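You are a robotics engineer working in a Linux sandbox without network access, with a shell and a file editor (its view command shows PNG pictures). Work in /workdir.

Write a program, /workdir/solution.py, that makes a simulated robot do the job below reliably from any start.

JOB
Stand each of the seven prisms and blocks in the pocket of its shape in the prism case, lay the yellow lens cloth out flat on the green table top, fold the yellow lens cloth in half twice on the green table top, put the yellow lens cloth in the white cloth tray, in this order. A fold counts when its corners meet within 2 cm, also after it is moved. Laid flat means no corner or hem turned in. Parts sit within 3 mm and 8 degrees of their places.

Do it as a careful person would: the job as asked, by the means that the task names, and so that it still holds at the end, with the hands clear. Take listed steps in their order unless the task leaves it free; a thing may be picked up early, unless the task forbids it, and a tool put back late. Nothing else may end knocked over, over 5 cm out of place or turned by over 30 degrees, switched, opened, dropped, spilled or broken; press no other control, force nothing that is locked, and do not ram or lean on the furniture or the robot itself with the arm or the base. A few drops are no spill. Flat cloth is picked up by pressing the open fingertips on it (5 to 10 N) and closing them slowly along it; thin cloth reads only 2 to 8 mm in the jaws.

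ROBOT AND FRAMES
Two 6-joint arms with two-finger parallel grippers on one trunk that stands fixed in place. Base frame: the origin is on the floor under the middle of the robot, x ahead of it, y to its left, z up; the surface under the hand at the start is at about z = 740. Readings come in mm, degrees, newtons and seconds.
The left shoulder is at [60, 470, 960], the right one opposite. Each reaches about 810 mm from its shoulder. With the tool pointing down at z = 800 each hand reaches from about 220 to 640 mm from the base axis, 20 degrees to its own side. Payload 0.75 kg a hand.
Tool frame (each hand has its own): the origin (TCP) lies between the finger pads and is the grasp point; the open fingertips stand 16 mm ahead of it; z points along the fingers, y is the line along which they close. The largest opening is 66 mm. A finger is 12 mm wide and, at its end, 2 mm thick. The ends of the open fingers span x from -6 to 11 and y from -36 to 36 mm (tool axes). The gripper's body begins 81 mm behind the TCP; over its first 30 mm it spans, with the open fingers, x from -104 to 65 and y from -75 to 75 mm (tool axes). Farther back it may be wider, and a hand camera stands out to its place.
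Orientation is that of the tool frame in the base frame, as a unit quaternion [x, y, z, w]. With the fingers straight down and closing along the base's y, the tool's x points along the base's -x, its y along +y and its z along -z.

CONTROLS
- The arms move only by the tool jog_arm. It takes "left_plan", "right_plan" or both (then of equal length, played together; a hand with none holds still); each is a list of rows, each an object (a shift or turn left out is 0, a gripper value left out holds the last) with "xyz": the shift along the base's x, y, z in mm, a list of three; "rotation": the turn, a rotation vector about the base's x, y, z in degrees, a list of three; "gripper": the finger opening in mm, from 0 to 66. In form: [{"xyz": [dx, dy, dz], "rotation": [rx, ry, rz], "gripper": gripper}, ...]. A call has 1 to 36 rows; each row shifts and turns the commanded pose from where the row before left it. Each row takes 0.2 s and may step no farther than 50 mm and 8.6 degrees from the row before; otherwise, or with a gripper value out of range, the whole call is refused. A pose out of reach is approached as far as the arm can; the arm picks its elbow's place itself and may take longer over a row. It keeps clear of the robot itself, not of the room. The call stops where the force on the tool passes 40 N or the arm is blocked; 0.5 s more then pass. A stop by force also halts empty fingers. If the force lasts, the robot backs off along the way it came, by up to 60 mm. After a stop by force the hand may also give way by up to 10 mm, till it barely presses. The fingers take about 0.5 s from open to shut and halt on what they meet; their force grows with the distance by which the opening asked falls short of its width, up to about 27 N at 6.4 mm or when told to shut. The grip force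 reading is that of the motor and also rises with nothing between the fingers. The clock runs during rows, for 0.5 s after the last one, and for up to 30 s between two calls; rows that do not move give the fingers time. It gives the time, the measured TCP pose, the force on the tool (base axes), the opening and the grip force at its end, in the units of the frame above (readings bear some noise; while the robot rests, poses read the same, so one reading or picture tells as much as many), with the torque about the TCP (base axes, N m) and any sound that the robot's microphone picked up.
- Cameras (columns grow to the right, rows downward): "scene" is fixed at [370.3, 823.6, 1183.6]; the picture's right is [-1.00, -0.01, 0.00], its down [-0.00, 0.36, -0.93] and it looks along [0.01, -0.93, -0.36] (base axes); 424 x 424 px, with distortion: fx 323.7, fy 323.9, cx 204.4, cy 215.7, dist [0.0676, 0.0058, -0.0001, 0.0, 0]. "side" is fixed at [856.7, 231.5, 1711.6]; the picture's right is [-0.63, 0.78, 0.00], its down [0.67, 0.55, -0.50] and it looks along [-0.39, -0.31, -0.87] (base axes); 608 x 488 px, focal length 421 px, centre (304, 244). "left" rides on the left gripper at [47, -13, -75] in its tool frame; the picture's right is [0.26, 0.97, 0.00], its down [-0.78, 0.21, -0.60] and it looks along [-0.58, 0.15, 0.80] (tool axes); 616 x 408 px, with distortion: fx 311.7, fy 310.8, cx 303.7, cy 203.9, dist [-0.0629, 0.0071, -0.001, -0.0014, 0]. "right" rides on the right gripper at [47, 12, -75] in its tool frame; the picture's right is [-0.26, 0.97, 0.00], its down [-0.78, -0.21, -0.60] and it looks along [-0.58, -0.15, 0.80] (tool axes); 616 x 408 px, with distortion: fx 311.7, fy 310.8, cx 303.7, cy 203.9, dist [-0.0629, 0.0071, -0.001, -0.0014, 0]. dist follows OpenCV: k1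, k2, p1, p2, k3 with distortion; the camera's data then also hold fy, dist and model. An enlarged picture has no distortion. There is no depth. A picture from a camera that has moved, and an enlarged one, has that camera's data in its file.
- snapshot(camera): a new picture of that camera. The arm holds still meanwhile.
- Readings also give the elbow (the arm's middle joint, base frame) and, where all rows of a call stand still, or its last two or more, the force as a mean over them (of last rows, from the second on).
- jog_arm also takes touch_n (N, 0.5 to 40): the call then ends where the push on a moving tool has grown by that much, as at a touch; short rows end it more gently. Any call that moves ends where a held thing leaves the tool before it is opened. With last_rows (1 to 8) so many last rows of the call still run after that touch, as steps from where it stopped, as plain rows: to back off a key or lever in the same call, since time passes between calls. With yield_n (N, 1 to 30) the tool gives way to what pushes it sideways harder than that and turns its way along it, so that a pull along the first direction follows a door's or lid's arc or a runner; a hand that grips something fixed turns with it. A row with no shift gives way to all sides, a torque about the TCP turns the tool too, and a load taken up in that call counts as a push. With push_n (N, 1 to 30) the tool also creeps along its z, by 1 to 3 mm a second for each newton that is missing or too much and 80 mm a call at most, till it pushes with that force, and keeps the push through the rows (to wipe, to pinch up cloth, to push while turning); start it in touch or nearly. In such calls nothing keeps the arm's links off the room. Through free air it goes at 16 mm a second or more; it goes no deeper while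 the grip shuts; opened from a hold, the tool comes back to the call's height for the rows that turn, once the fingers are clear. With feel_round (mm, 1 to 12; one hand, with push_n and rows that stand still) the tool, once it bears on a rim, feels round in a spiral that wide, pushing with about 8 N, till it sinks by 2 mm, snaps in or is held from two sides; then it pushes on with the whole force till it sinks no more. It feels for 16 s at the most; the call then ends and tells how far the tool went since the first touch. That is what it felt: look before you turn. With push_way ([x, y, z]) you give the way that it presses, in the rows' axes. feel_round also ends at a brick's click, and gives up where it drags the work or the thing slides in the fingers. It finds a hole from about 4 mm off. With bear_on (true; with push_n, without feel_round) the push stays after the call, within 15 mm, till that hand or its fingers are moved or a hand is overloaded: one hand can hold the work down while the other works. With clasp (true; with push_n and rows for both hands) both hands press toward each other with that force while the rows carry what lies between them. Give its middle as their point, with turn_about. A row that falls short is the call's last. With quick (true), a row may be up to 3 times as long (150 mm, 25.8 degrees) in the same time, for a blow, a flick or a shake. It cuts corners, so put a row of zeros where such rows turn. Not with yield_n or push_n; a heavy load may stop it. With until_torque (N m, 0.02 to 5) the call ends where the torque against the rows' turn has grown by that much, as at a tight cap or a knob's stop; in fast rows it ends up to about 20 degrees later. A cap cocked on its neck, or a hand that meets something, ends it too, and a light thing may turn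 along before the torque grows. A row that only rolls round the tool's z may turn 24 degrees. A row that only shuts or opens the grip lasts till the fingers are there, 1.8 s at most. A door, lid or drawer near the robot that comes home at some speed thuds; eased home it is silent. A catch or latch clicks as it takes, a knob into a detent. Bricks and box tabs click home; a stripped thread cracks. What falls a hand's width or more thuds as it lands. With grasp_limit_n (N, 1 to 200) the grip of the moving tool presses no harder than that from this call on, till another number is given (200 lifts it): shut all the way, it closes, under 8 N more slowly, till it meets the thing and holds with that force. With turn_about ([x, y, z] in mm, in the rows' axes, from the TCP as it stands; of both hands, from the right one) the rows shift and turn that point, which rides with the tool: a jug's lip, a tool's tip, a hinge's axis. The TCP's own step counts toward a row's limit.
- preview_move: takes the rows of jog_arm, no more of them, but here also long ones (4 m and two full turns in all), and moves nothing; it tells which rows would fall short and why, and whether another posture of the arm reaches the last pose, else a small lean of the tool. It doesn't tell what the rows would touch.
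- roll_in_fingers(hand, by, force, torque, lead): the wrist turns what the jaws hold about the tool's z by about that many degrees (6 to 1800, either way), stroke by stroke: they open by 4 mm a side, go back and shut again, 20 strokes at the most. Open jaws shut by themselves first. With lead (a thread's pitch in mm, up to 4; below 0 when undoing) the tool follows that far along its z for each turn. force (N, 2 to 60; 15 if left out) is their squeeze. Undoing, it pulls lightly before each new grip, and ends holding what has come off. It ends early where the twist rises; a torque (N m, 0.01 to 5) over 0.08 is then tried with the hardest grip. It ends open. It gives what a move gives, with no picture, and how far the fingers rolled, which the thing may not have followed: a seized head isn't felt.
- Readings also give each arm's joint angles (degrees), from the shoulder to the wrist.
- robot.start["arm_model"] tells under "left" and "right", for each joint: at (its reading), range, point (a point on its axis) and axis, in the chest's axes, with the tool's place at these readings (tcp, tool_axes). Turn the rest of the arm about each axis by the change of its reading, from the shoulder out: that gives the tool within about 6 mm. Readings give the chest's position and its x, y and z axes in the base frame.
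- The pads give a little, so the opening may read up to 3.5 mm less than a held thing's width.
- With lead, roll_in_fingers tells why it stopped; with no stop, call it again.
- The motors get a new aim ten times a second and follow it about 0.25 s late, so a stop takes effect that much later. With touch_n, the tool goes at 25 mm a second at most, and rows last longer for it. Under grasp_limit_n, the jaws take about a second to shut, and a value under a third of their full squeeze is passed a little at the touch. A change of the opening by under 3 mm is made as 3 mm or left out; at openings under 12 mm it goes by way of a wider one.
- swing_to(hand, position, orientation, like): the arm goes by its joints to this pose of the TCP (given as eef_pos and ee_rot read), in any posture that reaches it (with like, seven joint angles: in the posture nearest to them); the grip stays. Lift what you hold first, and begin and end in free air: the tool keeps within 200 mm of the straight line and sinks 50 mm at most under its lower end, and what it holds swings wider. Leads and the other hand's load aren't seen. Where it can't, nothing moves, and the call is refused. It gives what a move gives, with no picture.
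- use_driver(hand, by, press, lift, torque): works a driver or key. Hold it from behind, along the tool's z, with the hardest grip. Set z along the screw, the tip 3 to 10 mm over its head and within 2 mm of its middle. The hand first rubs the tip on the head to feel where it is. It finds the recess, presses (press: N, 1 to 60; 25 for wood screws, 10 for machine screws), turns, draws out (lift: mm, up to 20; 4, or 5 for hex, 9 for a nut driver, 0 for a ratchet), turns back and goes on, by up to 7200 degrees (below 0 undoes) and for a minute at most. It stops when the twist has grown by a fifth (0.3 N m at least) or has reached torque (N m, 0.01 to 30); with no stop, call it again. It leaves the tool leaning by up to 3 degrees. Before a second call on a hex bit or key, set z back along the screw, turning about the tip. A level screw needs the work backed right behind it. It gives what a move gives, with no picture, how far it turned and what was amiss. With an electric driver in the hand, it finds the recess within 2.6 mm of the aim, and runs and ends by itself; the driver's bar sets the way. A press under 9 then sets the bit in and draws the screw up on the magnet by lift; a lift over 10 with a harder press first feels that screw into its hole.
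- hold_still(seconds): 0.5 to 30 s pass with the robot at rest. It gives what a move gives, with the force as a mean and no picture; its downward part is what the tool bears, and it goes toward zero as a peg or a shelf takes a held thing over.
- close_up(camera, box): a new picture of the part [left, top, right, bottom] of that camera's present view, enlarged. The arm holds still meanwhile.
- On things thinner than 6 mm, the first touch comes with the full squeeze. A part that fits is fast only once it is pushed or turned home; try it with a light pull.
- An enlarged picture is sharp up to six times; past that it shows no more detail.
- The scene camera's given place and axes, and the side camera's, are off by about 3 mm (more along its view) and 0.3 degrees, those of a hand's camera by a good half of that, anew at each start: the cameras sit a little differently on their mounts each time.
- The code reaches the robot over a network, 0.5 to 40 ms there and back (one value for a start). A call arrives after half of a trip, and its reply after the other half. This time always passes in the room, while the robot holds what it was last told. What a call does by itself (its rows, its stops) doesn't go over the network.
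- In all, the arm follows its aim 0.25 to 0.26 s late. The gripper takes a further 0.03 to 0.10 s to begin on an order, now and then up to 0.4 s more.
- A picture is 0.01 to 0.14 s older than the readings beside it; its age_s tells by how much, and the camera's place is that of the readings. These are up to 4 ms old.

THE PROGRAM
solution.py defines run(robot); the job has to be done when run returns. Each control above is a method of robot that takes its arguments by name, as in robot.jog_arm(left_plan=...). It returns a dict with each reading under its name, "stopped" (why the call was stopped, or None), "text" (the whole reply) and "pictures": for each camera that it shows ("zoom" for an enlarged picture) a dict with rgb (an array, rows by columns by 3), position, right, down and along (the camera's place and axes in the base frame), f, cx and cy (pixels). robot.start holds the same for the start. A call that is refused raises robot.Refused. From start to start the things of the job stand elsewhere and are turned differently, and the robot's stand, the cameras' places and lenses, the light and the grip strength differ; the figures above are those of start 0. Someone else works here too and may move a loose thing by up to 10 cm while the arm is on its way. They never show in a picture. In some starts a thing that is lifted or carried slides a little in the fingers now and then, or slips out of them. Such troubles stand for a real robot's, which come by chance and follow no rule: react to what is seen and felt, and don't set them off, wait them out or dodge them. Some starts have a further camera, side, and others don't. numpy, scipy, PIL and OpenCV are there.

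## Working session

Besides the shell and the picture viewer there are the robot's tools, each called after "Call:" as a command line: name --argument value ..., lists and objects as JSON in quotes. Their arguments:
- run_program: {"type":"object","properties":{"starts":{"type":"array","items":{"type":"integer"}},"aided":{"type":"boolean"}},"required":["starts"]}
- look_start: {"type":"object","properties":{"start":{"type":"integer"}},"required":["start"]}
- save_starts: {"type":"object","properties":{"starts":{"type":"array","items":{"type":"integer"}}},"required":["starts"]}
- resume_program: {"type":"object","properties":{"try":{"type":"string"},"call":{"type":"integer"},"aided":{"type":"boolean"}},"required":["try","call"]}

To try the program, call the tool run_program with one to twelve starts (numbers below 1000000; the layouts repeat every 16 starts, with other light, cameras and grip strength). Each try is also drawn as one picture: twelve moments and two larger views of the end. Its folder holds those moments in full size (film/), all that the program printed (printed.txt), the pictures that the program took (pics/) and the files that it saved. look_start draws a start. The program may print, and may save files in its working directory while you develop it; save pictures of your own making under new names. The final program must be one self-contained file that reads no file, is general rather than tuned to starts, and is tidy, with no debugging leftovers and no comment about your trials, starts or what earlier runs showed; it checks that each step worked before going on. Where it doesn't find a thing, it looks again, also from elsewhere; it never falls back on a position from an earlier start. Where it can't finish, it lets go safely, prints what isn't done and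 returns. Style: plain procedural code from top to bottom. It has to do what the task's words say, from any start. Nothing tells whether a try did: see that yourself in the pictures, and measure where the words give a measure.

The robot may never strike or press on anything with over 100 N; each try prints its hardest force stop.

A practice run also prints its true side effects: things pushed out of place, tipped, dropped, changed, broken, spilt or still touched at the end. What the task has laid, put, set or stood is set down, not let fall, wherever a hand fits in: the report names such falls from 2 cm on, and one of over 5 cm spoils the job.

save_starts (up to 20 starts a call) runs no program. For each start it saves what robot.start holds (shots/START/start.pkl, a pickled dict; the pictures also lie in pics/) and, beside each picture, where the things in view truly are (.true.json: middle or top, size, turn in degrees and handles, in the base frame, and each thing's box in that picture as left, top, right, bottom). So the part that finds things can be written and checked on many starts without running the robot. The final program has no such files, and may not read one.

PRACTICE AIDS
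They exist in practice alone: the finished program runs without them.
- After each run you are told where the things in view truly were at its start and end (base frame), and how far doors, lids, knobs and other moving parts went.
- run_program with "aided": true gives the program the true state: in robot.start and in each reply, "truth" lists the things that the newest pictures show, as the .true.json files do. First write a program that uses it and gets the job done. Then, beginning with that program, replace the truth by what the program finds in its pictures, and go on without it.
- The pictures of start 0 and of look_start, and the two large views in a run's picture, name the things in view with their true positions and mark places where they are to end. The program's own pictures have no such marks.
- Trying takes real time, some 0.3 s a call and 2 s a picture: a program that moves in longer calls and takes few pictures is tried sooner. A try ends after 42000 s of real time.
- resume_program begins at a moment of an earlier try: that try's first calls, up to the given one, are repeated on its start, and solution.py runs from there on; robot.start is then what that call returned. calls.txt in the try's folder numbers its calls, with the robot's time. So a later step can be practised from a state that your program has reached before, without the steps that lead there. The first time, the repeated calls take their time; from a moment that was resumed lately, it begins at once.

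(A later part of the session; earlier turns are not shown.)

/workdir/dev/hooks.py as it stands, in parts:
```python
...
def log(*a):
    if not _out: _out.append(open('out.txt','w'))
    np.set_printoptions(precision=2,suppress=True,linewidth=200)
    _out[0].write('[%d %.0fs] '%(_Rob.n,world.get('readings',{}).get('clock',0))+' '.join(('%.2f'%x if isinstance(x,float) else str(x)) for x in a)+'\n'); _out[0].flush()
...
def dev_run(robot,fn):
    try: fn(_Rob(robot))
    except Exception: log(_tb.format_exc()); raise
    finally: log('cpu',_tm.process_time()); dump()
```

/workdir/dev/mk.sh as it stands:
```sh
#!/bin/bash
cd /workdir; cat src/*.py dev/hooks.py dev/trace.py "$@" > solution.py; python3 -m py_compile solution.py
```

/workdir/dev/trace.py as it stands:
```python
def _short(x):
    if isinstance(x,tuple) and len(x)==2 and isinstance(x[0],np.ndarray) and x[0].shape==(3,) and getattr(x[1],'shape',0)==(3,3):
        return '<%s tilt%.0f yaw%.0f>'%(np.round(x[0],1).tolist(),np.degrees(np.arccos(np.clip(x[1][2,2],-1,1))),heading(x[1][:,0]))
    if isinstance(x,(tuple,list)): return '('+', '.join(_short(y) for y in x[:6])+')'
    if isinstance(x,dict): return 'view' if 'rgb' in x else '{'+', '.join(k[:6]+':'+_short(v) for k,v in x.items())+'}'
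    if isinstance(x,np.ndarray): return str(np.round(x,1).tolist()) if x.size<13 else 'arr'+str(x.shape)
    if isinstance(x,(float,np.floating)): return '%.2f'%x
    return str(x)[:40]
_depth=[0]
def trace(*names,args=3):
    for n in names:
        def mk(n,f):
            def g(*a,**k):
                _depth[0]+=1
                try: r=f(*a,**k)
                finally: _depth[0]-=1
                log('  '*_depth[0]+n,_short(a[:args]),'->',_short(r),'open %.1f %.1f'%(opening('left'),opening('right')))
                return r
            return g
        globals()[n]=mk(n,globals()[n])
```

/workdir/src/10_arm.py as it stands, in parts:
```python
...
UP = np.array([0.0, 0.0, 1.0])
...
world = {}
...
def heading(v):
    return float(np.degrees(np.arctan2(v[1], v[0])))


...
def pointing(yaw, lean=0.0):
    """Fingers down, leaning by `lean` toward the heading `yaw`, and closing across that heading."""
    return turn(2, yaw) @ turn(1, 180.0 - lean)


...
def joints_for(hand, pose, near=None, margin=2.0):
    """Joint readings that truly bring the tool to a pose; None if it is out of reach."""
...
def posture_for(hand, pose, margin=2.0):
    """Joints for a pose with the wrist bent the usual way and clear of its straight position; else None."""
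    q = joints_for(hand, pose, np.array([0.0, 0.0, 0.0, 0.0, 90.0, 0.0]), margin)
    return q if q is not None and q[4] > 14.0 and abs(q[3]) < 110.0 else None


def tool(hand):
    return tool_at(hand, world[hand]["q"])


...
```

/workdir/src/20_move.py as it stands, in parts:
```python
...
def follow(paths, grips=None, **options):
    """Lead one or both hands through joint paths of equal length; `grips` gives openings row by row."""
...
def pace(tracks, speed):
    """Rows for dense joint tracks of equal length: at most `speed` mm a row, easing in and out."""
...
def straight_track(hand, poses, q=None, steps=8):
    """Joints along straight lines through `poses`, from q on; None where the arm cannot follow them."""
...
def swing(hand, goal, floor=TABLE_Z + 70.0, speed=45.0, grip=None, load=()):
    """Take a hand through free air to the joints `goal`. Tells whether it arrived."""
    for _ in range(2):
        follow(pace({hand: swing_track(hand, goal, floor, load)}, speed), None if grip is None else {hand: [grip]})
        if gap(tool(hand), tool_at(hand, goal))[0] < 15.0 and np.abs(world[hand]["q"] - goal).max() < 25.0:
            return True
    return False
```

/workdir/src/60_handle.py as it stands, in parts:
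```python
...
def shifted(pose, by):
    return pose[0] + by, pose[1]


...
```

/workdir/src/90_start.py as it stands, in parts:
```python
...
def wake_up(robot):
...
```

Call:
run_program --starts '[14,15,0,3]'

```text
start 14: the program ran to its end; ended at 1120 s after 853 calls; force stops 0; side effects: none; picture: runs/013_start14/film.png
truly, at the start (base frame, mm): prism case middle [533.0, 256.0, 749.0], turned -65.0 degrees; triangular prism middle [250.0, 103.0, 749.0], turned 161.0 degrees; half round block middle [281.0, 357.0, 761.0], turned -74.0 degrees; right angle prism middle [346.0, 351.0, 761.0], turned -27.0 degrees; oblong block middle [253.0, 245.0, 761.0], turned -10.0 degrees; round rod lens middle [319.0, 104.0, 755.0], turned -153.0 degrees; splitter cube middle [361.0, 260.0, 758.0], turned -177.0 degrees; trapezoid prism middle [332.0, 203.0, 761.0], turned 172.0 degrees; yellow lens cloth middle [538.0, -396.0, 760.0], its own corners [[531.0, -311.0, 741.0], [566.0, -400.0, 744.0], [564.0, -526.0, 741.0], [509.0, -399.0, 760.0]], 19% lying open; green table top top [585.0, 200.0, 740.0], turned -90.0 degrees; white cloth tray inside top [339.0, -387.0, 743.0], turned -101.0 degrees; black pad middle [285.0, 250.0, 743.0], turned -90.0 degrees; white cloth tray middle [339.0, -387.0, 752.0], turned -101.0 degrees
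truly, at the end (base frame, mm): prism case middle [536.0, 255.0, 749.0], turned -65.0 degrees; triangular prism middle [250.0, 103.0, 749.0], turned 161.0 degrees; half round block middle [569.0, 275.0, 762.0], turned -64.0 degrees; right angle prism middle [606.0, 192.0, 762.0], turned -65.0 degrees; oblong block middle [465.0, 324.0, 762.0], turned 115.0 degrees; round rod lens middle [489.0, 276.0, 762.0], turned -120.0 degrees; splitter cube middle [513.0, 224.0, 762.0], turned 115.0 degrees; trapezoid prism middle [542.0, 162.0, 762.0], turned -65.0 degrees; yellow lens cloth middle [538.0, -396.0, 760.0], its own corners [[531.0, -311.0, 741.0], [566.0, -400.0, 744.0], [564.0, -526.0, 741.0], [509.0, -399.0, 760.0]], 19% lying open; green table top top [585.0, 200.0, 740.0], turned -90.0 degrees; white cloth tray inside top [339.0, -387.0, 743.0], turned -101.0 degrees; black pad middle [285.0, 250.0, 743.0], turned -90.0 degrees; white cloth tray middle [339.0, -387.0, 752.0], turned -101.0 degrees
False 1119.9

start 15: the program ran to its end; ended at 3217 s after 2599 calls; force stops 0; side effects: none; picture: runs/013_start15/film.png
truly, at the start (base frame, mm): prism case middle [567.0, 135.0, 749.0], turned 54.0 degrees; triangular prism middle [310.0, 92.0, 761.0], turned -5.0 degrees; half round block middle [298.0, 269.0, 761.0], turned -97.0 degrees; right angle prism middle [362.0, 280.0, 761.0], turned -79.0 degrees; oblong block middle [292.0, 347.0, 751.0], turned -97.0 degrees; round rod lens middle [388.0, 43.0, 753.0], turned 1.0 degrees; splitter cube middle [412.0, 233.0, 752.0], turned 103.0 degrees; trapezoid prism middle [358.0, 161.0, 761.0], turned -101.0 degrees; yellow lens cloth middle [588.0, -404.0, 755.0], its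 own corners [[531.0, -339.0, 741.0], [600.0, -397.0, 741.0], [668.0, -513.0, 741.0], [558.0, -409.0, 772.0]], 20% lying open; green table top top [635.0, 150.0, 740.0], turned -90.0 degrees; white cloth tray inside top [393.0, -432.0, 743.0], turned -97.0 degrees; black pad middle [328.0, 195.0, 743.0], turned -89.0 degrees; white cloth tray middle [393.0, -432.0, 752.0], turned -97.0 degrees
truly, at the end (base frame, mm): prism case middle [570.0, 133.0, 749.0], turned 54.0 degrees; triangular prism middle [459.0, 343.0, 755.0], turned -41.0 degrees; half round block middle [298.0, 269.0, 761.0], turned -97.0 degrees; right angle prism middle [592.0, 223.0, 762.0], turned 54.0 degrees; oblong block middle [292.0, 347.0, 751.0], turned -97.0 degrees; round rod lens middle [388.0, 43.0, 753.0], turned 1.0 degrees; splitter cube middle [412.0, 233.0, 752.0], turned 103.0 degrees; trapezoid prism middle [649.0, 181.0, 762.0], turned 54.0 degrees; yellow lens cloth middle [588.0, -404.0, 755.0], its own corners [[531.0, -339.0, 741.0], [600.0, -397.0, 741.0], [668.0, -513.0, 741.0], [558.0, -409.0, 772.0]], 20% lying open; green table top top [635.0, 150.0, 740.0], turned -90.0 degrees; white cloth tray inside top [393.0, -432.0, 743.0], turned -97.0 degrees; black pad middle [328.0, 195.0, 743.0], turned -89.0 degrees; white cloth tray middle [393.0, -432.0, 752.0], turned -97.0 degrees; blue t-shirt middle [587.0, 722.0, 784.0], its own corners (two of the hem, then the upper outer ends) [[493.0, 714.0, 743.0], [598.0, 741.0, 742.0], [507.0, 593.0, 752.0], [518.0, 782.0, 741.0]], the middle of its top edge [698.0, 690.0, 745.0], 12% lying open
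False 3217.3

start 0: the program ran to its end; ended at 1966 s after 1180 calls; force stops 0; side effects: none; picture: runs/013_start0/film.png
truly, at the start (base frame, mm): prism case middle [592.0, 111.0, 749.0], turned -123.0 degrees; triangular prism middle [319.0, 67.0, 759.0], turned 80.0 degrees; half round block middle [306.0, 275.0, 761.0], turned -98.0 degrees; right angle prism middle [370.0, 285.0, 761.0], turned -80.0 degrees; oblong block middle [303.0, 195.0, 761.0], turned -10.0 degrees; round rod lens middle [398.0, 50.0, 753.0], turned 7.0 degrees; splitter cube middle [365.0, 228.0, 761.0], turned -70.0 degrees; trapezoid prism middle [421.0, 179.0, 755.0], turned -93.0 degrees; yellow lens cloth middle [595.0, -417.0, 765.0], its own corners [[605.0, -319.0, 741.0], [604.0, -424.0, 740.0], [601.0, -554.0, 741.0], [546.0, -415.0, 761.0]], 20% lying open; green table top top [635.0, 150.0, 740.0], turned -90.0 degrees; white cloth tray inside top [376.0, -453.0, 743.0], turned -86.0 degrees; black pad middle [335.0, 200.0, 743.0], turned -90.0 degrees; white cloth tray middle [376.0, -453.0, 752.0], turned -86.0 degrees
truly, at the end (base frame, mm): prism case middle [590.0, 112.0, 749.0], turned -123.0 degrees; triangular prism middle [671.0, 165.0, 762.0], turned -123.0 degrees; half round block middle [626.0, 95.0, 766.0], turned -118.0 degrees; right angle prism middle [575.0, 20.0, 762.0], turned -123.0 degrees; oblong block middle [612.0, 210.0, 762.0], turned -123.0 degrees; round rod lens middle [584.0, 164.0, 762.0], turned 36.0 degrees; splitter cube middle [553.0, 116.0, 762.0], turned 147.0 degrees; trapezoid prism middle [516.0, 59.0, 762.0], turned -124.0 degrees; yellow lens cloth middle [595.0, -417.0, 765.0], its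 own corners [[605.0, -319.0, 741.0], [604.0, -424.0, 740.0], [601.0, -554.0, 741.0], [546.0, -415.0, 761.0]], 20% lying open; green table top top [635.0, 150.0, 740.0], turned -90.0 degrees; white cloth tray inside top [376.0, -453.0, 743.0], turned -86.0 degrees; white cloth tray middle [376.0, -453.0, 752.0], turned -86.0 degrees; black pad middle [334.0, 200.0, 743.0], turned -90.0 degrees
False 1966.1

start 3: the program ran to its end; ended at 1559 s after 1147 calls; force stops 0; side effects: none; picture: runs/013_start3/film.png
truly, at the start (base frame, mm): prism case middle [592.0, 361.0, 749.0], turned 171.0 degrees; triangular prism middle [308.0, 332.0, 761.0], turned -164.0 degrees; half round block middle [306.0, 475.0, 761.0], turned -98.0 degrees; right angle prism middle [383.0, 513.0, 761.0], turned -52.0 degrees; oblong block middle [303.0, 395.0, 761.0], turned -10.0 degrees; round rod lens middle [385.0, 339.0, 761.0], turned 2.0 degrees; splitter cube middle [365.0, 428.0, 761.0], turned -70.0 degrees; trapezoid prism middle [410.0, 398.0, 757.0], turned -96.0 degrees; yellow lens cloth middle [576.0, -270.0, 758.0], its own corners [[520.0, -188.0, 741.0], [578.0, -225.0, 741.0], [643.0, -383.0, 741.0], [527.0, -318.0, 741.0]], 24% lying open; green table top top [635.0, 350.0, 740.0], turned -90.0 degrees; white cloth tray inside top [384.0, -163.0, 743.0], turned -104.0 degrees; black pad middle [335.0, 400.0, 743.0], turned -90.0 degrees; white cloth tray middle [384.0, -163.0, 752.0], turned -104.0 degrees
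truly, at the end (base frame, mm): prism case middle [604.0, 364.0, 749.0], turned 170.0 degrees; triangular prism middle [691.0, 318.0, 762.0], turned -71.0 degrees; half round block middle [604.0, 327.0, 762.0], turned 170.0 degrees; right angle prism middle [514.0, 342.0, 762.0], turned 170.0 degrees; oblong block middle [404.0, 630.0, 755.0], turned -59.0 degrees; round rod lens middle [650.0, 390.0, 762.0], turned 20.0 degrees; splitter cube middle [595.0, 400.0, 762.0], turned -100.0 degrees; trapezoid prism middle [528.0, 412.0, 762.0], turned 170.0 degrees; yellow lens cloth middle [576.0, -270.0, 758.0], its own corners [[520.0, -188.0, 741.0], [578.0, -225.0, 741.0], [643.0, -383.0, 741.0], [527.0, -318.0, 741.0]], 24% lying open; green table top top [635.0, 350.0, 740.0], turned -90.0 degrees; white cloth tray inside top [384.0, -163.0, 743.0], turned -104.0 degrees; black pad middle [335.0, 400.0, 743.0], turned -90.0 degrees; blue t-shirt middle [587.0, 923.0, 784.0], its own corners (two of the hem, then the upper outer ends) [[493.0, 914.0, 743.0], [597.0, 941.0, 742.0], [506.0, 794.0, 752.0], [518.0, 982.0, 741.0]], the middle of its top edge [697.0, 890.0, 745.0], 12% lying open; white cloth tray middle [384.0, -163.0, 752.0], turned -104.0 degrees
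False 1559.1
```

```bash
cd /workdir && grep -v -e ' mis ' -e ' tp ' -e see_held -e see_pocket -e carry runs/013_start14/out.txt | cut -c1-230 | head -70
```

```text
[2 0s] locate_case () -> True open 66.0 66.0
[20 28s] calibrate_arm (left) -> True open 66.0 66.0
[20 28s] [-0.03  1.01 -0.32 -1.8   0.16  4.52  0.   -0.04 -0.1   0.14  0.35  0.   -0.   -0.   -0.24 -0.11 -0.33  0.   -0.46  0.78  3.09 -0.19 -0.08 -0.03] [np.float64(2.7), np.float64(2.5), np.float64(1.4), np.float64(1.8), np.flo
[22 30s]   look_at_case () -> view open 66.0 66.0
[32 48s]   identify () -> (0.63, splitter cube, <[253.1, 240.0, 753.9] tilt87 yaw-151>) open 66.0 66.0
[36 52s]   identify () -> (0.89, oblong block, <[257.1, 247.9, 760.7] tilt1 yaw170>) open 66.0 66.0
[36 52s]   identify () -> (0.80, half round block, <[284.1, 360.5, 761.2] tilt0 yaw-73>) open 66.0 66.0
[36 52s]   identify () -> (0.72, round rod lens, <[324.5, 107.8, 755.1] tilt2 yaw-1>) open 66.0 66.0
[36 52s]   identify () -> (0.69, right angle prism, <[349.6, 354.4, 761.0] tilt1 yaw-27>) open 66.0 66.0
[36 52s]   identify () -> (0.74, trapezoid prism, <[336.5, 206.6, 759.9] tilt1 yaw172>) open 66.0 66.0
[36 52s]   identify () -> (0.77, splitter cube, <[365.0, 264.2, 757.2] tilt17 yaw4>) open 66.0 66.0
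[36 52s]   identify () -> (0.54, triangular prism, <[264.4, 103.1, 747.4] tilt91 yaw-17>) open 66.0 66.0
[40 58s]   identify () -> (0.86, triangular prism, <[265.3, 102.6, 746.6] tilt90 yaw-18>) open 66.0 66.0
[40 58s] survey {oblong:<[257.1, 247.9, 760.7] tilt1 yaw170>, half r:<[284.1, 360.5, 761.2] tilt0 yaw-73>, round :<[324.5, 107.8, 755.1] tilt2 yaw-1>, right :<[349.6, 354.4, 761.0] tilt1 yaw-27>, trapez:<[336.5, 206.6, 759.9] tilt
[40 58s]   next_transfer () -> (right angle prism, (61.70, <[-12.2, -5.8, 17.3] tilt156 yaw135>, 25.46, <[607.5, 200.1, 762.0] tilt0 yaw-64>), True) open 66.0 66.0
[50 70s]   pick (right angle prism) -> <[3.1, 12.7, 17.4] tilt156 yaw133> open 24.1 66.0
[63 85s]   insert (right angle prism) -> None open 34.3 66.0
[63 85s]   next_transfer () -> (trapezoid prism, (5.61, <[0.0, -0.0, 16.0] tilt180 yaw-0>, 20.00, <[543.7, 170.3, 762.0] tilt0 yaw-65>), True) open 34.3 66.0
[73 98s]   pick (trapezoid prism) -> <[0.3, -0.1, 16.0] tilt180 yaw0> open 18.8 66.0
[90 118s]   insert (trapezoid prism) -> None open 28.7 66.0
[90 118s]   next_transfer () -> (half round block, (11.45, <[2.3, 0.0, 17.0] tilt168 yaw180>, 27.00, <[569.4, 282.9, 762.0] tilt0 yaw-65>), True) open 28.7 66.0
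[98 131s]   pick (half round block) -> <[-1.7, -0.0, 16.7] tilt168 yaw180> open 25.7 66.0
[114 150s]   insert (half round block) -> None open 35.6 66.0
[114 150s]   next_transfer () -> (splitter cube, (3.28, <[-0.0, 0.0, 16.0] tilt180 yaw180>, 25.00, <[515.2, 232.1, 762.0] tilt0 yaw-64>), True) open 35.6 66.0
[125 162s]   pick (splitter cube) -> <[0.3, 0.0, 16.8] tilt180 yaw-180> open 23.8 66.0
[142 181s]   insert (splitter cube) -> None open 34.0 66.0
[142 181s]   next_transfer () -> (round rod lens, (1.02, <[-0.0, 0.0, 16.0] tilt180 yaw120>, 26.00, <[491.2, 282.6, 762.0] tilt0 yaw41>), True) open 34.0 66.0
[150 190s]   pick (round rod lens) -> <[0.4, -0.1, 15.6] tilt180 yaw120> open 24.4 66.0
[169 210s]   insert (round rod lens) -> None open 34.6 66.0
[169 210s]   next_transfer () -> (oblong block, (7.18, <[-0.0, -0.0, 16.0] tilt180 yaw-90>, 22.00, <[467.5, 329.4, 762.0] tilt0 yaw-64>), True) open 34.6 66.0
[177 220s]   pick (oblong block) -> <[-0.3, -0.0, 16.2] tilt180 yaw-90> open 20.8 66.0
[197 243s]   insert (oblong block) -> None open 30.7 66.0
[197 243s]   next_transfer () -> (triangular prism, (12.01, <[-7.8, -10.4, 8.3] tilt129 yaw-150>, 40.00, <[420.0, 100.0, 755.0] tilt0 yaw0>), False) open 30.7 66.0
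[209 257s]   pick (triangular prism) -> None open 0.0 66.0
[211 260s]   look_at_case () -> view open 65.7 66.0
[221 276s]   identify () -> (0.58, triangular prism, <[265.2, 103.2, 748.3] tilt91 yaw-17>) open 65.7 66.0
[225 281s]   identify () -> (0.83, triangular prism, <[265.2, 102.8, 747.8] tilt90 yaw-18>) open 65.7 66.0
[225 281s] survey {triang:<[265.2, 102.8, 747.8] tilt90 yaw162>}
[225 281s]   next_transfer () -> (triangular prism, (11.85, <[-7.9, -10.4, 8.3] tilt129 yaw-150>, 40.00, <[340.0, 55.0, 755.0] tilt0 yaw180>), False) open 65.7 66.0
[237 295s]   pick (triangular prism) -> None open 0.0 66.0
[239 298s]   look_at_case () -> view open 65.7 66.0
[249 314s]   identify () -> (0.55, triangular prism, <[264.8, 103.2, 748.1] tilt91 yaw-16>) open 65.7 66.0
[253 319s]   identify () -> (0.87, triangular prism, <[255.6, 105.8, 746.9] tilt90 yaw161>) open 65.7 66.0
[253 319s] survey {triang:<[255.6, 105.8, 746.9] tilt90 yaw161>}
[253 319s]   next_transfer () -> (triangular prism, (11.79, <[7.8, -10.4, 8.3] tilt129 yaw-30>, 40.00, <[340.0, 55.0, 755.0] tilt0 yaw60>), False) open 65.7 66.0
[265 332s]   pick (triangular prism) -> None open 0.0 66.0
[267 335s]   look_at_case () -> view open 66.0 66.0
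[277 351s]   identify () -> (0.58, triangular prism, <[254.9, 106.2, 747.3] tilt89 yaw161>) open 66.0 66.0
[281 356s]   identify () -> (0.84, triangular prism, <[265.1, 102.5, 746.8] tilt90 yaw-18>) open 66.0 66.0
[281 356s] survey {triang:<[265.1, 102.5, 746.8] tilt90 yaw162>}
[281 356s]   next_transfer () -> (triangular prism, (11.88, <[-7.8, -10.4, 8.3] tilt129 yaw-150>, 40.00, <[340.0, 55.0, 755.0] tilt0 yaw180>), False) open 66.0 66.0
[293 370s]   pick (triangular prism) -> None open 0.0 66.0
[295 373s]   look_at_case () -> view open 66.0 66.0
[305 389s]   identify () -> (0.59, triangular prism, <[264.7, 102.8, 747.5] tilt91 yaw-17>) open 66.0 66.0
[309 394s]   identify () -> (0.86, triangular prism, <[265.2, 103.0, 747.4] tilt90 yaw-18>) open 66.0 66.0
[309 394s] survey {triang:<[265.2, 103.0, 747.4] tilt90 yaw162>}
[309 394s]   next_transfer () -> (triangular prism, (11.89, <[-7.8, -10.4, 8.3] tilt129 yaw-150>, 40.00, <[335.0, 45.0, 755.0] tilt0 yaw180>), False) open 66.0 66.0
[321 408s]   pick (triangular prism) -> None open 0.0 66.0
[323 411s]   look_at_case () -> view open 66.0 66.0
[333 427s]   identify () -> (0.58, triangular prism, <[264.6, 103.1, 747.9] tilt91 yaw-16>) open 66.0 66.0
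[337 432s]   identify () -> (0.82, triangular prism, <[265.5, 103.0, 747.7] tilt90 yaw-18>) open 66.0 66.0
[337 432s] survey {triang:<[265.5, 103.0, 747.7] tilt90 yaw162>}
[337 432s]   next_transfer () -> (triangular prism, (11.84, <[-8.0, -10.2, 8.3] tilt129 yaw-150>, 40.00, <[340.0, 55.0, 755.0] tilt0 yaw180>), False) open 66.0 66.0
[349 445s]   pick (triangular prism) -> None open 0.0 66.0
[351 448s]   look_at_case () -> view open 66.0 66.0
[361 464s]   identify () -> (0.56, triangular prism, <[264.6, 102.9, 747.5] tilt92 yaw-15>) open 66.0 66.0
[365 469s]   identify () -> (0.83, triangular prism, <[255.9, 106.1, 747.6] tilt90 yaw161>) open 66.0 66.0
[365 469s] survey {triang:<[255.9, 106.1, 747.6] tilt90 yaw161>}
[365 469s]   next_transfer () -> (triangular prism, (11.83, <[7.9, -10.2, 8.3] tilt129 yaw-30>, 40.00, <[340.0, 55.0, 755.0] tilt0 yaw60>), False) open 66.0 66.0
[377 483s]   pick (triangular prism) -> None open 0.0 66.0
```

```bash
cd /workdir && grep -v -e ' mis ' -e ' tp ' -e identify runs/013_start15/out.txt | cut -c1-200 | head -80
```

```text
[2 0s] locate_case () -> True open 66.0 66.0
[20 29s] calibrate_arm (left) -> True open 66.0 66.0
[20 29s] [-0.02  0.65 -0.17  0.67  2.02 -1.63  0.   -0.03 -0.01 -0.01 -0.03  0.    0.    0.    0.43  0.12 -0.23  0.    2.32  0.77 -1.44  0.11 -0.07 -0.  ] [np.float64(1.7), np.float64(1.0), np.float64
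[22 31s]   look_at_case () -> view open 66.0 66.0
[44 67s] survey {oblong:<[285.2, 346.0, 750.3] tilt90 yaw-120>, half r:<[291.5, 268.5, 761.9] tilt1 yaw-97>, round :<[381.0, 40.4, 752.2] tilt89 yaw-2>, trapez:<[351.1, 159.8, 760.4] tilt0 yaw-102>, r
[44 67s]   next_transfer () -> (trapezoid prism, (98.75, <[-0.0, -5.5, 17.3] tilt156 yaw90>, 52.00, <[637.8, 180.6, 762.0] tilt0 yaw54>), True) open 66.0 66.0
[54 80s]   pick (trapezoid prism) -> <[11.6, -0.1, 13.3] tilt156 yaw90> open 50.4 66.0
[55 86s]     carry (trapezoid prism) -> True open 50.4 66.0
[56 86s]     see_held () -> <[12.1, 0.3, 13.0] tilt157 yaw90> open 50.4 66.0
[56 86s]     see_pocket (view) -> True open 50.4 66.0
[58 87s]     see_held () -> <[12.1, 0.3, 13.0] tilt157 yaw90> open 50.4 66.0
[58 87s]     see_pocket (view) -> True open 50.4 66.0
[69 98s]     see_held () -> <[12.0, 0.2, 12.9] tilt158 yaw90> open 50.4 66.0
[69 98s]     see_pocket (view) -> True open 50.4 66.0
[71 101s]   insert (trapezoid prism) -> None open 60.0 66.0
[71 101s]   next_transfer () -> (right angle prism, (13.26, <[-10.6, -7.4, 17.0] tilt168 yaw135>, 25.46, <[584.8, 222.4, 762.0] tilt0 yaw53>), True) open 60.0 66.0
[83 115s]   pick (right angle prism) -> <[1.2, 12.7, 16.2] tilt168 yaw134> open 24.4 66.0
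[84 120s]     carry (right angle prism) -> True open 24.4 66.0
[85 120s]     see_held () -> <[1.0, 13.1, 16.2] tilt169 yaw135> open 24.4 66.0
[85 120s]     see_pocket (view) -> True open 24.4 66.0
[87 122s]     see_held () -> <[1.0, 13.0, 16.1] tilt169 yaw135> open 24.4 66.0
[87 122s]     see_pocket (view) -> True open 24.4 66.0
[96 131s]     see_held () -> <[1.2, 12.8, 15.9] tilt169 yaw135> open 24.0 66.0
[96 131s]     see_pocket (view) -> True open 24.0 66.0
[98 134s]   insert (right angle prism) -> None open 34.4 66.0
[98 134s]   next_transfer () -> (triangular prism, (1.44, <[0.0, -0.0, 16.0] tilt180 yaw-0>, 34.64, <[478.9, 84.3, 762.0] tilt0 yaw173>), True) open 34.4 66.0
[110 147s]   pick (triangular prism) -> <[-1.3, -0.0, 15.6] tilt180 yaw0> open 33.2 66.0
[111 150s]     carry (triangular prism) -> True open 33.2 66.0
[112 150s]     see_held () -> <[-1.3, 0.4, 15.8] tilt179 yaw-0> open 33.2 66.0
[112 150s]     see_pocket (view) -> True open 33.2 66.0
[114 152s]     see_held () -> <[-1.3, 0.4, 15.9] tilt179 yaw-0> open 33.2 66.0
[114 152s]     see_pocket (view) -> True open 33.2 66.0
[129 164s]     see_held () -> <[-1.3, 0.4, 15.9] tilt179 yaw-0> open 33.2 66.0
[129 164s]     see_pocket (view) -> True open 33.2 66.0
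[135 170s]     see_held () -> <[-1.3, 0.4, 15.8] tilt179 yaw-0> open 33.2 66.0
[135 170s]     see_pocket (view) -> True open 33.2 66.0
[147 180s]     see_held () -> <[-1.3, 0.4, 15.8] tilt179 yaw-0> open 33.2 66.0
[147 180s]     see_pocket (view) -> True open 33.2 66.0
[156 188s]     see_held () -> <[-1.3, 0.4, 15.8] tilt179 yaw-0> open 33.2 66.0
[156 188s]     see_pocket (view) -> True open 33.2 66.0
[160 193s]   insert (triangular prism) -> <[-1.3, 0.4, 15.8] tilt179 yaw-0> open 33.2 66.0
[161 196s]       carry (triangular prism) -> True open 33.2 66.0
[162 196s]       see_held () -> <[-1.4, 0.4, 15.9] tilt179 yaw-1> open 33.2 66.0
[166 204s]     set_down (triangular prism) -> True open 49.2 66.0
[166 204s]   put_aside (triangular prism) -> None open 49.2 66.0
[168 207s]   look_at_case () -> view open 66.0 66.0
[190 244s] survey {half r:<[291.6, 268.4, 761.4] tilt1 yaw-97>, oblong:<[285.2, 346.2, 750.9] tilt88 yaw-104>, splitt:<[406.0, 230.9, 752.0] tilt90 yaw42>, round :<[381.1, 40.3, 752.0] tilt88 yaw-6>, 
[190 244s]   next_transfer () -> (triangular prism, (3.78, <[0.0, -0.0, 16.0] tilt180 yaw-0>, 34.64, <[479.1, 83.5, 762.0] tilt0 yaw173>), True) open 66.0 66.0
[199 255s]   pick (triangular prism) -> <[0.3, -0.0, 16.2] tilt180 yaw0> open 33.2 66.0
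[200 259s]     carry (triangular prism) -> True open 33.2 66.0
[201 259s]     see_held () -> <[-0.3, 0.2, 16.1] tilt179 yaw0> open 33.2 66.0
[201 259s]     see_pocket (view) -> True open 33.2 66.0
[203 260s]     see_held () -> <[-0.3, 0.2, 16.1] tilt179 yaw0> open 33.2 66.0
[203 260s]     see_pocket (view) -> True open 33.2 66.0
[213 269s]     see_held () -> <[-0.3, 0.3, 16.1] tilt179 yaw0> open 33.2 66.0
[213 269s]     see_pocket (view) -> True open 33.2 66.0
[224 280s]     see_held () -> <[-0.4, 0.3, 16.0] tilt179 yaw0> open 33.2 66.0
[224 280s]     see_pocket (view) -> True open 33.2 66.0
[233 290s]     see_held () -> <[-0.1, 0.3, 15.4] tilt179 yaw-0> open 33.2 66.0
[233 290s]     see_pocket (view) -> True open 33.2 66.0
[235 290s]     see_held () -> <[-0.0, 0.3, 15.3] tilt179 yaw-0> open 33.2 66.0
[235 290s]     see_pocket (view) -> True open 33.2 66.0
[249 302s]     see_held () -> <[-0.1, 0.5, 15.2] tilt178 yaw-0> open 33.2 66.0
[249 302s]     see_pocket (view) -> True open 33.2 66.0
[255 309s]   insert (triangular prism) -> <[-0.1, 0.5, 15.2] tilt178 yaw-0> open 33.2 66.0
[256 312s]       carry (triangular prism) -> True open 33.2 66.0
[257 312s]       see_held () -> <[-0.2, 0.5, 15.4] tilt178 yaw-1> open 33.2 66.0
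[261 319s]     set_down (triangular prism) -> True open 49.2 66.0
[261 319s]   put_aside (triangular prism) -> None open 49.2 66.0
[263 321s]   look_at_case () -> view open 66.0 66.0
[285 359s] survey {oblong:<[285.2, 346.0, 750.2] tilt90 yaw90>, half r:<[291.3, 268.1, 761.0] tilt0 yaw-97>, splitt:<[405.7, 230.7, 750.8] tilt90 yaw70>, round :<[381.2, 40.4, 752.2] tilt89 yaw4>, tri
[285 359s]   next_transfer () -> (triangular prism, (3.80, <[0.0, -0.0, 16.0] tilt180 yaw-0>, 34.64, <[479.1, 83.2, 762.0] tilt0 yaw173>), True) open 66.0 66.0
[296 372s]   pick (triangular prism) -> <[-0.0, 0.0, 15.7] tilt180 yaw-0> open 33.2 66.0
[297 375s]     carry (triangular prism) -> True open 33.2 66.0
[298 375s]     see_held () -> <[-0.6, 0.3, 15.4] tilt179 yaw-0> open 33.2 66.0
[298 375s]     see_pocket (view) -> True open 33.2 66.0
[300 377s]     see_held () -> <[-0.6, 0.3, 15.3] tilt179 yaw-0> open 33.2 66.0
[300 377s]     see_pocket (view) -> True open 33.2 66.0
[312 387s]     see_held () -> <[-0.6, 0.3, 15.3] tilt179 yaw-0> open 33.2 66.0
[312 387s]     see_pocket (view) -> True open 33.2 66.0
```

```bash
cd /workdir && awk -F'[][ ]' '$2>=110 && $2<=160' runs/013_start15/out.txt | grep -v see_ | cut -c1-150; echo; grep -c . runs/013_start15/out.txt; for s in 0 3; do echo == $s; grep -e 'insert' -e 'pick' -e survey -e check_ -e set_down runs/013_start$s/out.txt | cut -c1-130 | head -32; done
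```

```text
[110 147s]   pick (triangular prism) -> <[-1.3, -0.0, 15.6] tilt180 yaw0> open 33.2 66.0
[111 150s]     carry (triangular prism) -> True open 33.2 66.0
[112 150s]       tp triang [ 0.05  0.39 -0.18] [0.85 0.08 0.18] 0.97
[114 152s]       tp triang [ 0.06  0.06 -0.04] [ 0.28 -0.08  0.11] 0.98
[115 153s]       mis 2.02 h 2.60
[116 154s]       mis 1.74 h -0.29
[117 154s]       mis 1.82 h -0.71
[118 155s]       mis 0.59 h -0.44
[119 156s]       mis 0.86 h 0.15
[120 157s]       mis 2.00 h 4.21
[121 158s]       mis 0.72 h 1.93
[122 159s]       mis 1.21 h 3.42
[123 160s]       mis 0.83 h 3.24
[124 160s]       mis 0.91 h 1.80
[125 161s]       mis 0.83 h 1.78
[126 162s]       mis 0.75 h 1.22
[129 164s]       tp triang [ 0.   -0.01 -0.01] [ 0.   -0.05 -0.  ] 0.98
[130 165s]       mis 2.36 h -0.73
[131 166s]       mis 0.50 h -0.81
[132 167s]       mis 0.32 h 2.53
[135 170s]       tp triang [-0.02 -0.01  0.04] [-0.04 -0.1   0.09] 0.98
[136 171s]       mis 0.95 h 1.92
[137 172s]       mis 1.96 h 1.32
[138 172s]       mis 0.92 h 0.65
[139 173s]       mis 0.74 h 1.69
[140 174s]       mis 1.52 h 2.60
[141 175s]       mis 2.17 h 2.11
[142 176s]       mis 1.07 h 1.80
[143 177s]       mis 1.56 h 1.24
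[144 178s]       mis 0.41 h 1.51
[147 180s]       tp triang [-0.    0.    0.02] [-0.01 -0.05  0.04] 0.97
[148 181s]       mis 2.00 h 0.78
[149 182s]       mis 2.65 h 3.04
[150 183s]       mis 2.70 h 2.00
[151 184s]       mis 2.29 h 0.25
[152 185s]       mis 1.07 h 3.74
[153 186s]       mis 0.10 h 2.91
[156 188s]       tp triang [0.05 0.03 0.01] [ 0.13 -0.35  0.15] 0.98
[157 189s]       mis 1.95 h 1.20
[158 190s]       mis 0.37 h 1.25
[160 193s]   insert (triangular prism) -> <[-1.3, 0.4, 15.8] tilt179 yaw-0> open 33.2 66.0

1940
== 0
[38 61s] survey {oblong:<[302.0, 200.6, 760.9] tilt1 yaw171>, half r:<[304.2, 280.4, 761.3] tilt0 yaw-97>, splitt:<[363.4, 234.6, 
[50 76s]   pick (triangular prism) -> <[-0.7, -8.6, 19.5] tilt146 yaw-64> open 33.3 65.9
[66 97s]   insert (triangular prism) -> None open 42.9 65.9
[75 109s]   pick (trapezoid prism) -> <[-8.4, 0.0, 18.7] tilt168 yaw-90> open 42.2 65.9
[81 112s]   insert (trapezoid prism) -> <[-8.4, 0.0, 18.7] tilt168 yaw-90> open 42.2 65.9
[87 122s]     set_down (trapezoid prism) -> True open 58.1 65.9
[105 154s] survey {oblong:<[300.9, 200.4, 760.4] tilt1 yaw171>, half r:<[303.0, 280.3, 759.8] tilt0 yaw-97>, splitt:<[362.5, 234.9
[115 167s]   pick (trapezoid prism) -> <[-8.3, 0.0, 18.9] tilt168 yaw-90> open 50.7 65.9
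[135 188s]   insert (trapezoid prism) -> None open 60.7 65.9
[144 201s]   pick (oblong block) -> <[1.7, -0.0, 16.6] tilt168 yaw90> open 21.1 65.9
[158 218s]   insert (oblong block) -> None open 31.1 65.9
[168 233s]   pick (splitter cube) -> <[1.5, 0.0, 17.2] tilt168 yaw-90> open 24.1 65.9
[187 256s]   insert (splitter cube) -> None open 34.4 65.9
[198 269s]   pick (right angle prism) -> <[0.0, -12.7, 15.6] tilt180 yaw-45> open 24.1 65.9
[204 279s]   set_down (right angle prism) -> True open 40.3 65.9
[214 292s]   pick (right angle prism) -> <[5.8, -0.0, 17.0] tilt136 yaw-126> open 49.6 65.9
[241 320s]   insert (right angle prism) -> None open 59.6 65.9
[250 332s]   pick (half round block) -> <[-0.3, 0.0, 15.8] tilt180 yaw180> open 25.9 65.9
[256 343s]   set_down (half round block) -> True open 41.8 65.9
[266 356s]   pick (half round block) -> <[-7.6, -0.0, 22.9] tilt156 yaw-90> open 52.5 65.9
[285 377s]   insert (half round block) -> <[-7.6, -0.7, 24.4] tilt151 yaw-87> open 52.5 65.9
[285 377s]     set_down (half round block) -> False open 52.5 65.9
[285 377s]     set_down (half round block) -> False open 52.5 65.9
[285 377s]     set_down (half round block) -> False open 52.5 65.9
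[285 377s]     set_down (half round block) -> False open 52.5 65.9
[285 377s]     set_down (half round block) -> False open 52.5 65.9
[323 438s] survey {round :<[398.8, 57.4, 752.3] tilt90 yaw9>, half r:<[626.0, 104.4, 762.5] tilt4 yaw-122>}
[331 453s]   pick (half round block) -> <[-7.2, 0.0, 22.4] tilt156 yaw-90> open 52.5 65.9
[336 457s]   insert (half round block) -> <[-8.1, 0.1, 23.9] tilt155 yaw-91> open 52.5 65.9
[336 457s]     set_down (half round block) -> False open 52.5 65.9
[342 466s]     set_down (half round block) -> True open 65.5 65.9
[366 506s] survey {half r:<[469.6, 281.1, 755.1] tilt1 yaw-114>, round :<[398.7, 57.6, 752.0] tilt90 yaw-173>}
== 3
[44 66s] survey {oblong:<[298.2, 389.9, 760.0] tilt1 yaw169>, splitt:<[360.2, 422.3, 759.4] tilt1 yaw19>, half r:<[302.8, 469.9, 7
[52 77s]   pick (triangular prism) -> <[2.2, -0.1, 17.2] tilt156 yaw0> open 33.4 65.9
[68 96s]   insert (triangular prism) -> None open 43.3 65.9
[80 109s]   pick (round rod lens) -> <[-1.3, -0.0, 14.7] tilt180 yaw150> open 24.7 65.9
[94 124s]   insert (round rod lens) -> None open 34.8 65.9
[102 135s]   pick (half round block) -> <[-0.4, 0.0, 15.6] tilt180 yaw-0> open 25.8 65.9
[125 159s]   insert (half round block) -> None open 35.3 65.9
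[135 171s]   pick (splitter cube) -> <[-0.1, 0.0, 16.4] tilt180 yaw-180> open 23.9 65.9
[172 206s]   insert (splitter cube) -> None open 34.0 65.9
[182 218s]   pick (right angle prism) -> <[-0.4, -12.7, 16.0] tilt180 yaw-45> open 24.3 65.9
[195 235s]   insert (right angle prism) -> None open 34.0 65.9
[205 249s]   pick (trapezoid prism) -> <[0.0, 0.0, 15.9] tilt180 yaw-0> open 19.0 65.9
[217 264s]   insert (trapezoid prism) -> None open 29.3 65.9
[219 266s]   pick (oblong block) -> None open 65.9 65.9
[231 290s] survey {oblong:<[356.7, 407.0, 759.2] tilt1 yaw164>}
[243 304s]   pick (oblong block) -> <[0.3, 0.0, 15.3] tilt180 yaw90> open 21.1 65.9
[249 314s]   set_down (oblong block) -> True open 37.0 65.9
[257 326s]   pick (oblong block) -> <[3.4, -0.0, 17.6] tilt156 yaw0> open 45.0 65.9
[282 352s]   insert (oblong block) -> <[3.7, 0.1, 17.5] tilt156 yaw-1> open 45.0 65.9
[288 362s]     set_down (oblong block) -> True open 61.0 65.9
[318 410s] survey {oblong:<[507.3, 551.4, 753.2] tilt1 yaw9>}
[330 424s]   pick (oblong block) -> <[0.1, -0.0, 16.7] tilt180 yaw-90> open 21.1 65.9
[336 434s]   set_down (oblong block) -> True open 37.0 65.9
[344 446s]   pick (oblong block) -> <[3.0, -0.0, 17.5] tilt156 yaw-180> open 45.0 65.9
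[378 479s]   insert (oblong block) -> <[3.0, 0.1, 17.0] tilt156 yaw180> open 45.0 65.9
[384 489s]     set_down (oblong block) -> True open 60.8 65.9
[396 513s] survey {oblong:<[389.1, 195.3, 752.8] tilt2 yaw139>}
[406 528s]   pick (oblong block) -> <[0.0, -0.1, 16.4] tilt180 yaw-90> open 21.1 65.9
[412 537s]   set_down (oblong block) -> True open 37.0 65.9
[424 552s]   pick (oblong block) -> <[3.6, 0.0, 17.1] tilt156 yaw-180> open 45.0 65.9
[461 590s]   insert (oblong block) -> <[4.1, 0.2, 17.3] tilt157 yaw179> open 45.0 65.9
[467 599s]     set_down (oblong block) -> True open 61.0 65.9
```

```bash
cd /workdir && cat > dev/e9.py <<'E'
def main(robot):
    wake_up(robot); rng=np.random.default_rng(0); data=[]
    for (x,y,lean) in ((479,84,0),(520,330,0),(660,180,34)):
        yaw=heading(np.array([x,y,0])-world['left']['shoulder'])
        base=(np.array([x,y,830.]),pointing(yaw,lean))
        swing('left',posture_for('left',base),grip=30.)
        for mode in ('plain','w1','w3','w6','z6'):
            errs=[]
            for i in range(14):
                goal=shifted(base,rng.uniform(-2,2,3))
                tr=straight_track('left',[goal]); path=pace({'left':tr},5.)['left']
                if mode[0]=='w':
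                    w=float(mode[1:]); e=np.zeros(6); e[5]=w
                    path=np.array([*path,path[-1]+e,path[-1]])
                if mode[0]=='z':
                    path=np.array([joints_for('left',shifted(goal,6*UP))]*2+[path[-1]])
                q0=world['left']['q'].copy(); s0=world['left']['slack'].copy()
                follow({'left':path}); t=tool('left')
                errs.append(np.r_[t[0]-goal[0],world['left']['q']-path[-1]]); data.append((mode,q0,s0,path,world['left']['q'].copy()))
            errs=np.array(errs)[1:]
            log(x,y,mode,'mean',errs.mean(0),'sd',errs.std(0))
    world['data']=data
def run(robot): dev_run(robot,main)
E
dev/mk.sh dev/e9.py
```

```text
(no output)
```

Call:
run_program --starts '[15]'

```text
start 15: the program ran to its end; ended at 264 s after 213 calls; force stops 0; side effects: none; picture: runs/014_start15/film.png
truly, at the start (base frame, mm): prism case middle [567.0, 135.0, 749.0], turned 54.0 degrees; triangular prism middle [310.0, 92.0, 761.0], turned -5.0 degrees; half round block middle [298.0, 269.0, 761.0], turned -97.0 degrees; right angle prism middle [362.0, 280.0, 761.0], turned -79.0 degrees; oblong block middle [292.0, 347.0, 751.0], turned -97.0 degrees; round rod lens middle [388.0, 43.0, 753.0], turned 1.0 degrees; splitter cube middle [412.0, 233.0, 752.0], turned 103.0 degrees; trapezoid prism middle [358.0, 161.0, 761.0], turned -101.0 degrees; yellow lens cloth middle [588.0, -404.0, 755.0], its own corners [[531.0, -339.0, 741.0], [600.0, -397.0, 741.0], [668.0, -513.0, 741.0], [558.0, -409.0, 772.0]], 20% lying open; green table top top [635.0, 150.0, 740.0], turned -90.0 degrees; white cloth tray inside top [393.0, -432.0, 743.0], turned -97.0 degrees; black pad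 middle [328.0, 195.0, 743.0], turned -89.0 degrees; white cloth tray middle [393.0, -432.0, 752.0], turned -97.0 degrees
truly, at the end (base frame, mm): prism case middle [567.0, 135.0, 749.0], turned 54.0 degrees; triangular prism middle [310.0, 92.0, 761.0], turned -5.0 degrees; half round block middle [298.0, 269.0, 761.0], turned -97.0 degrees; right angle prism middle [362.0, 280.0, 761.0], turned -79.0 degrees; oblong block middle [292.0, 347.0, 751.0], turned -97.0 degrees; round rod lens middle [388.0, 43.0, 753.0], turned 1.0 degrees; splitter cube middle [412.0, 233.0, 752.0], turned 103.0 degrees; trapezoid prism middle [358.0, 161.0, 761.0], turned -101.0 degrees; yellow lens cloth middle [588.0, -404.0, 755.0], its own corners [[531.0, -339.0, 741.0], [600.0, -397.0, 741.0], [668.0, -513.0, 741.0], [558.0, -409.0, 772.0]], 20% lying open; green table top top [635.0, 150.0, 740.0], turned -90.0 degrees; white cloth tray inside top [393.0, -432.0, 743.0], turned -97.0 degrees; black pad middle [328.0, 195.0, 743.0], turned -89.0 degrees; white cloth tray middle [393.0, -432.0, 752.0], turned -97.0 degrees
```

```bash
cd /workdir && cat runs/014_start15/out.txt; head -c 1500 runs/014_start15/calls.txt
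```

```text
[15 16s] 479 84 plain mean [ 0.15 -0.44 -0.11  0.01  0.08 -0.13  0.02 -0.    0.02] sd [1.24 0.83 0.71 0.1  0.35 0.62 0.21 0.39 0.18]
[29 35s] 479 84 w1 mean [ 0.02  0.12  0.15 -0.01 -0.01 -0.01  0.01  0.04 -0.21] sd [0.89 0.96 0.79 0.1  0.3  0.52 0.15 0.31 0.1 ]
[43 53s] 479 84 w3 mean [ 0.12  0.31  0.23 -0.04  0.   -0.05  0.02  0.09 -0.13] sd [0.8  0.88 0.67 0.09 0.32 0.6  0.09 0.43 0.24]
[57 72s] 479 84 w6 mean [ 0.25 -0.07  0.26 -0.02  0.   -0.06  0.01  0.01 -0.11] sd [0.59 0.9  1.08 0.07 0.22 0.41 0.09 0.34 0.15]
[71 89s] 479 84 z6 mean [-1.2   0.94 -4.27  0.01  0.24  0.38 -0.   -0.22 -0.01] sd [1.32 0.91 2.95 0.11 0.27 0.7  0.13 0.58 0.21]
[86 104s] 520 330 plain mean [ 0.22 -0.01  0.25 -0.   -0.02 -0.03 -0.   -0.01 -0.07] sd [0.97 0.77 0.78 0.11 0.18 0.26 0.15 0.18 0.15]
[100 122s] 520 330 w1 mean [-0.27  0.01 -0.53  0.01  0.03  0.06 -0.01 -0.05 -0.12] sd [0.72 0.92 0.58 0.1  0.13 0.23 0.14 0.2  0.27]
[114 141s] 520 330 w3 mean [ 0.11 -0.19  0.01  0.02  0.01 -0.02 -0.02 -0.02 -0.16] sd [0.75 0.72 1.1  0.11 0.17 0.22 0.16 0.26 0.21]
[128 160s] 520 330 w6 mean [-0.03  0.24 -0.3  -0.02  0.03  0.   -0.02  0.   -0.18] sd [1.12 0.57 0.81 0.06 0.2  0.26 0.13 0.22 0.23]
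[142 176s] 520 330 z6 mean [-1.86  0.46 -2.37  0.01  0.08  0.37 -0.   -0.15  0.  ] sd [0.78 0.71 1.03 0.07 0.16 0.25 0.13 0.36 0.11]
[157 190s] 660 180 plain mean [-0.02  0.04 -0.05 -0.   -0.01  0.04 -0.   -0.04 -0.07] sd [0.86 0.83 1.34 0.06 0.18 0.41 0.27 0.41 0.32]
[171 210s] 660 180 w1 mean [ 0.11 -0.24  0.67  0.01 -0.02 -0.08  0.01  0.08 -0.1 ] sd [0.7  0.54 1.19 0.08 0.16 0.32 0.19 0.3  0.33]
[185 229s] 660 180 w3 mean [ 0.35 -0.29  0.59  0.    0.02 -0.13  0.04  0.05 -0.19] sd [0.95 1.02 1.09 0.08 0.16 0.27 0.17 0.24 0.25]
[199 248s] 660 180 w6 mean [-0.59  0.09 -0.44  0.02 -0.05  0.15 -0.01 -0.01 -0.12] sd [0.96 0.94 1.4  0.09 0.15 0.22 0.35 0.15 0.32]
[213 264s] 660 180 z6 mean [-1.81  0.54 -4.03  0.02  0.11  0.45  0.04 -0.19  0.  ] sd [1.34 1.37 3.16 0.13 0.23 0.31 0.3  0.31 0.35]
[213 264s] cpu 2.06
1 2.4 s jog_arm
2 3.3 s jog_arm
3 4.6 s jog_arm
4 5.5 s jog_arm
5 6.4 s jog_arm
6 7.4 s jog_arm
7 8.7 s jog_arm
8 9.6 s jog_arm
9 10.5 s jog_arm
10 11.4 s jog_arm
11 12.3 s jog_arm
12 13.3 s jog_arm
13 14.1 s jog_arm
14 15.0 s jog_arm
15 15.9 s jog_arm
16 17.2 s jog_arm
17 18.5 s jog_arm
18 19.9 s jog_arm
19 21.2 s jog_arm
20 22.5 s jog_arm
21 23.8 s jog_arm
22 25.1 s jog_arm
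23 26.5 s jog_arm
24 27.9 s jog_arm
25 29.4 s jog_arm
26 30.7 s jog_arm
27 32.0 s jog_arm
28 33.3 s jog_arm
29 34.7 s jog_arm
30 36.0 s jog_arm
31 37.3 s jog_arm
32 38.6 s jog_arm
33 39.9 s jog_arm
34 41.5 s jog_arm
35 42.8 s jog_arm
36 44.1 s jog_arm
37 45.4 s jog_arm
38 46.7 s jog_arm
39 48.0 s jog_arm
40 49.5 s jog_arm
41 50.8 s jog_arm
42 52.1 s jog_arm
43 53.4 s jog_arm
44 54.7 s jog_arm
45 56.0 s jog_arm
46 57.4 s jog_arm
47 58.7 s jog_arm
48 60.0 s jog_arm
49 61.3 s jog_arm
50 62.4 s jog_arm
51 64.2 s jog_arm
52 65.9 s jog_arm
53 67.2 s jog_arm
54 68.5 s jog_arm
55 69.8 s jog_arm
56 71.2 s jog_arm
57 72.5 s jog_arm
58 73.6 s jog_arm
59 74.7 s jog_arm
60 76.0 s jog_arm
61 77.3 s jog_arm
62 78.5 s jog_arm
63 79.6 s jog_arm
64 80.7 s jog_arm
65 81.8 s jog_arm
66 83.0 s jog_arm
67 84.2 s jog_arm
68 85.4 s jog_arm
69 86.5 s jog_arm
70 87.6 s jog_arm
71 88.7 s jog_arm
72 90.8 s jog_arm
73 91.8 s jog_arm
74 92.7 s jog_arm
75 93.6 s jog_arm
76 94.9 s jog_arm
77 95.8 s jog_arm
78 96.8 s jog_arm
79 97.7 s jog_arm
80 98.6 s jog_arm
81 99.5 s jog_arm
82 100.8 s jog_arm
83 101.5 s jog_arm
84 102.5 s jog_arm
85
```

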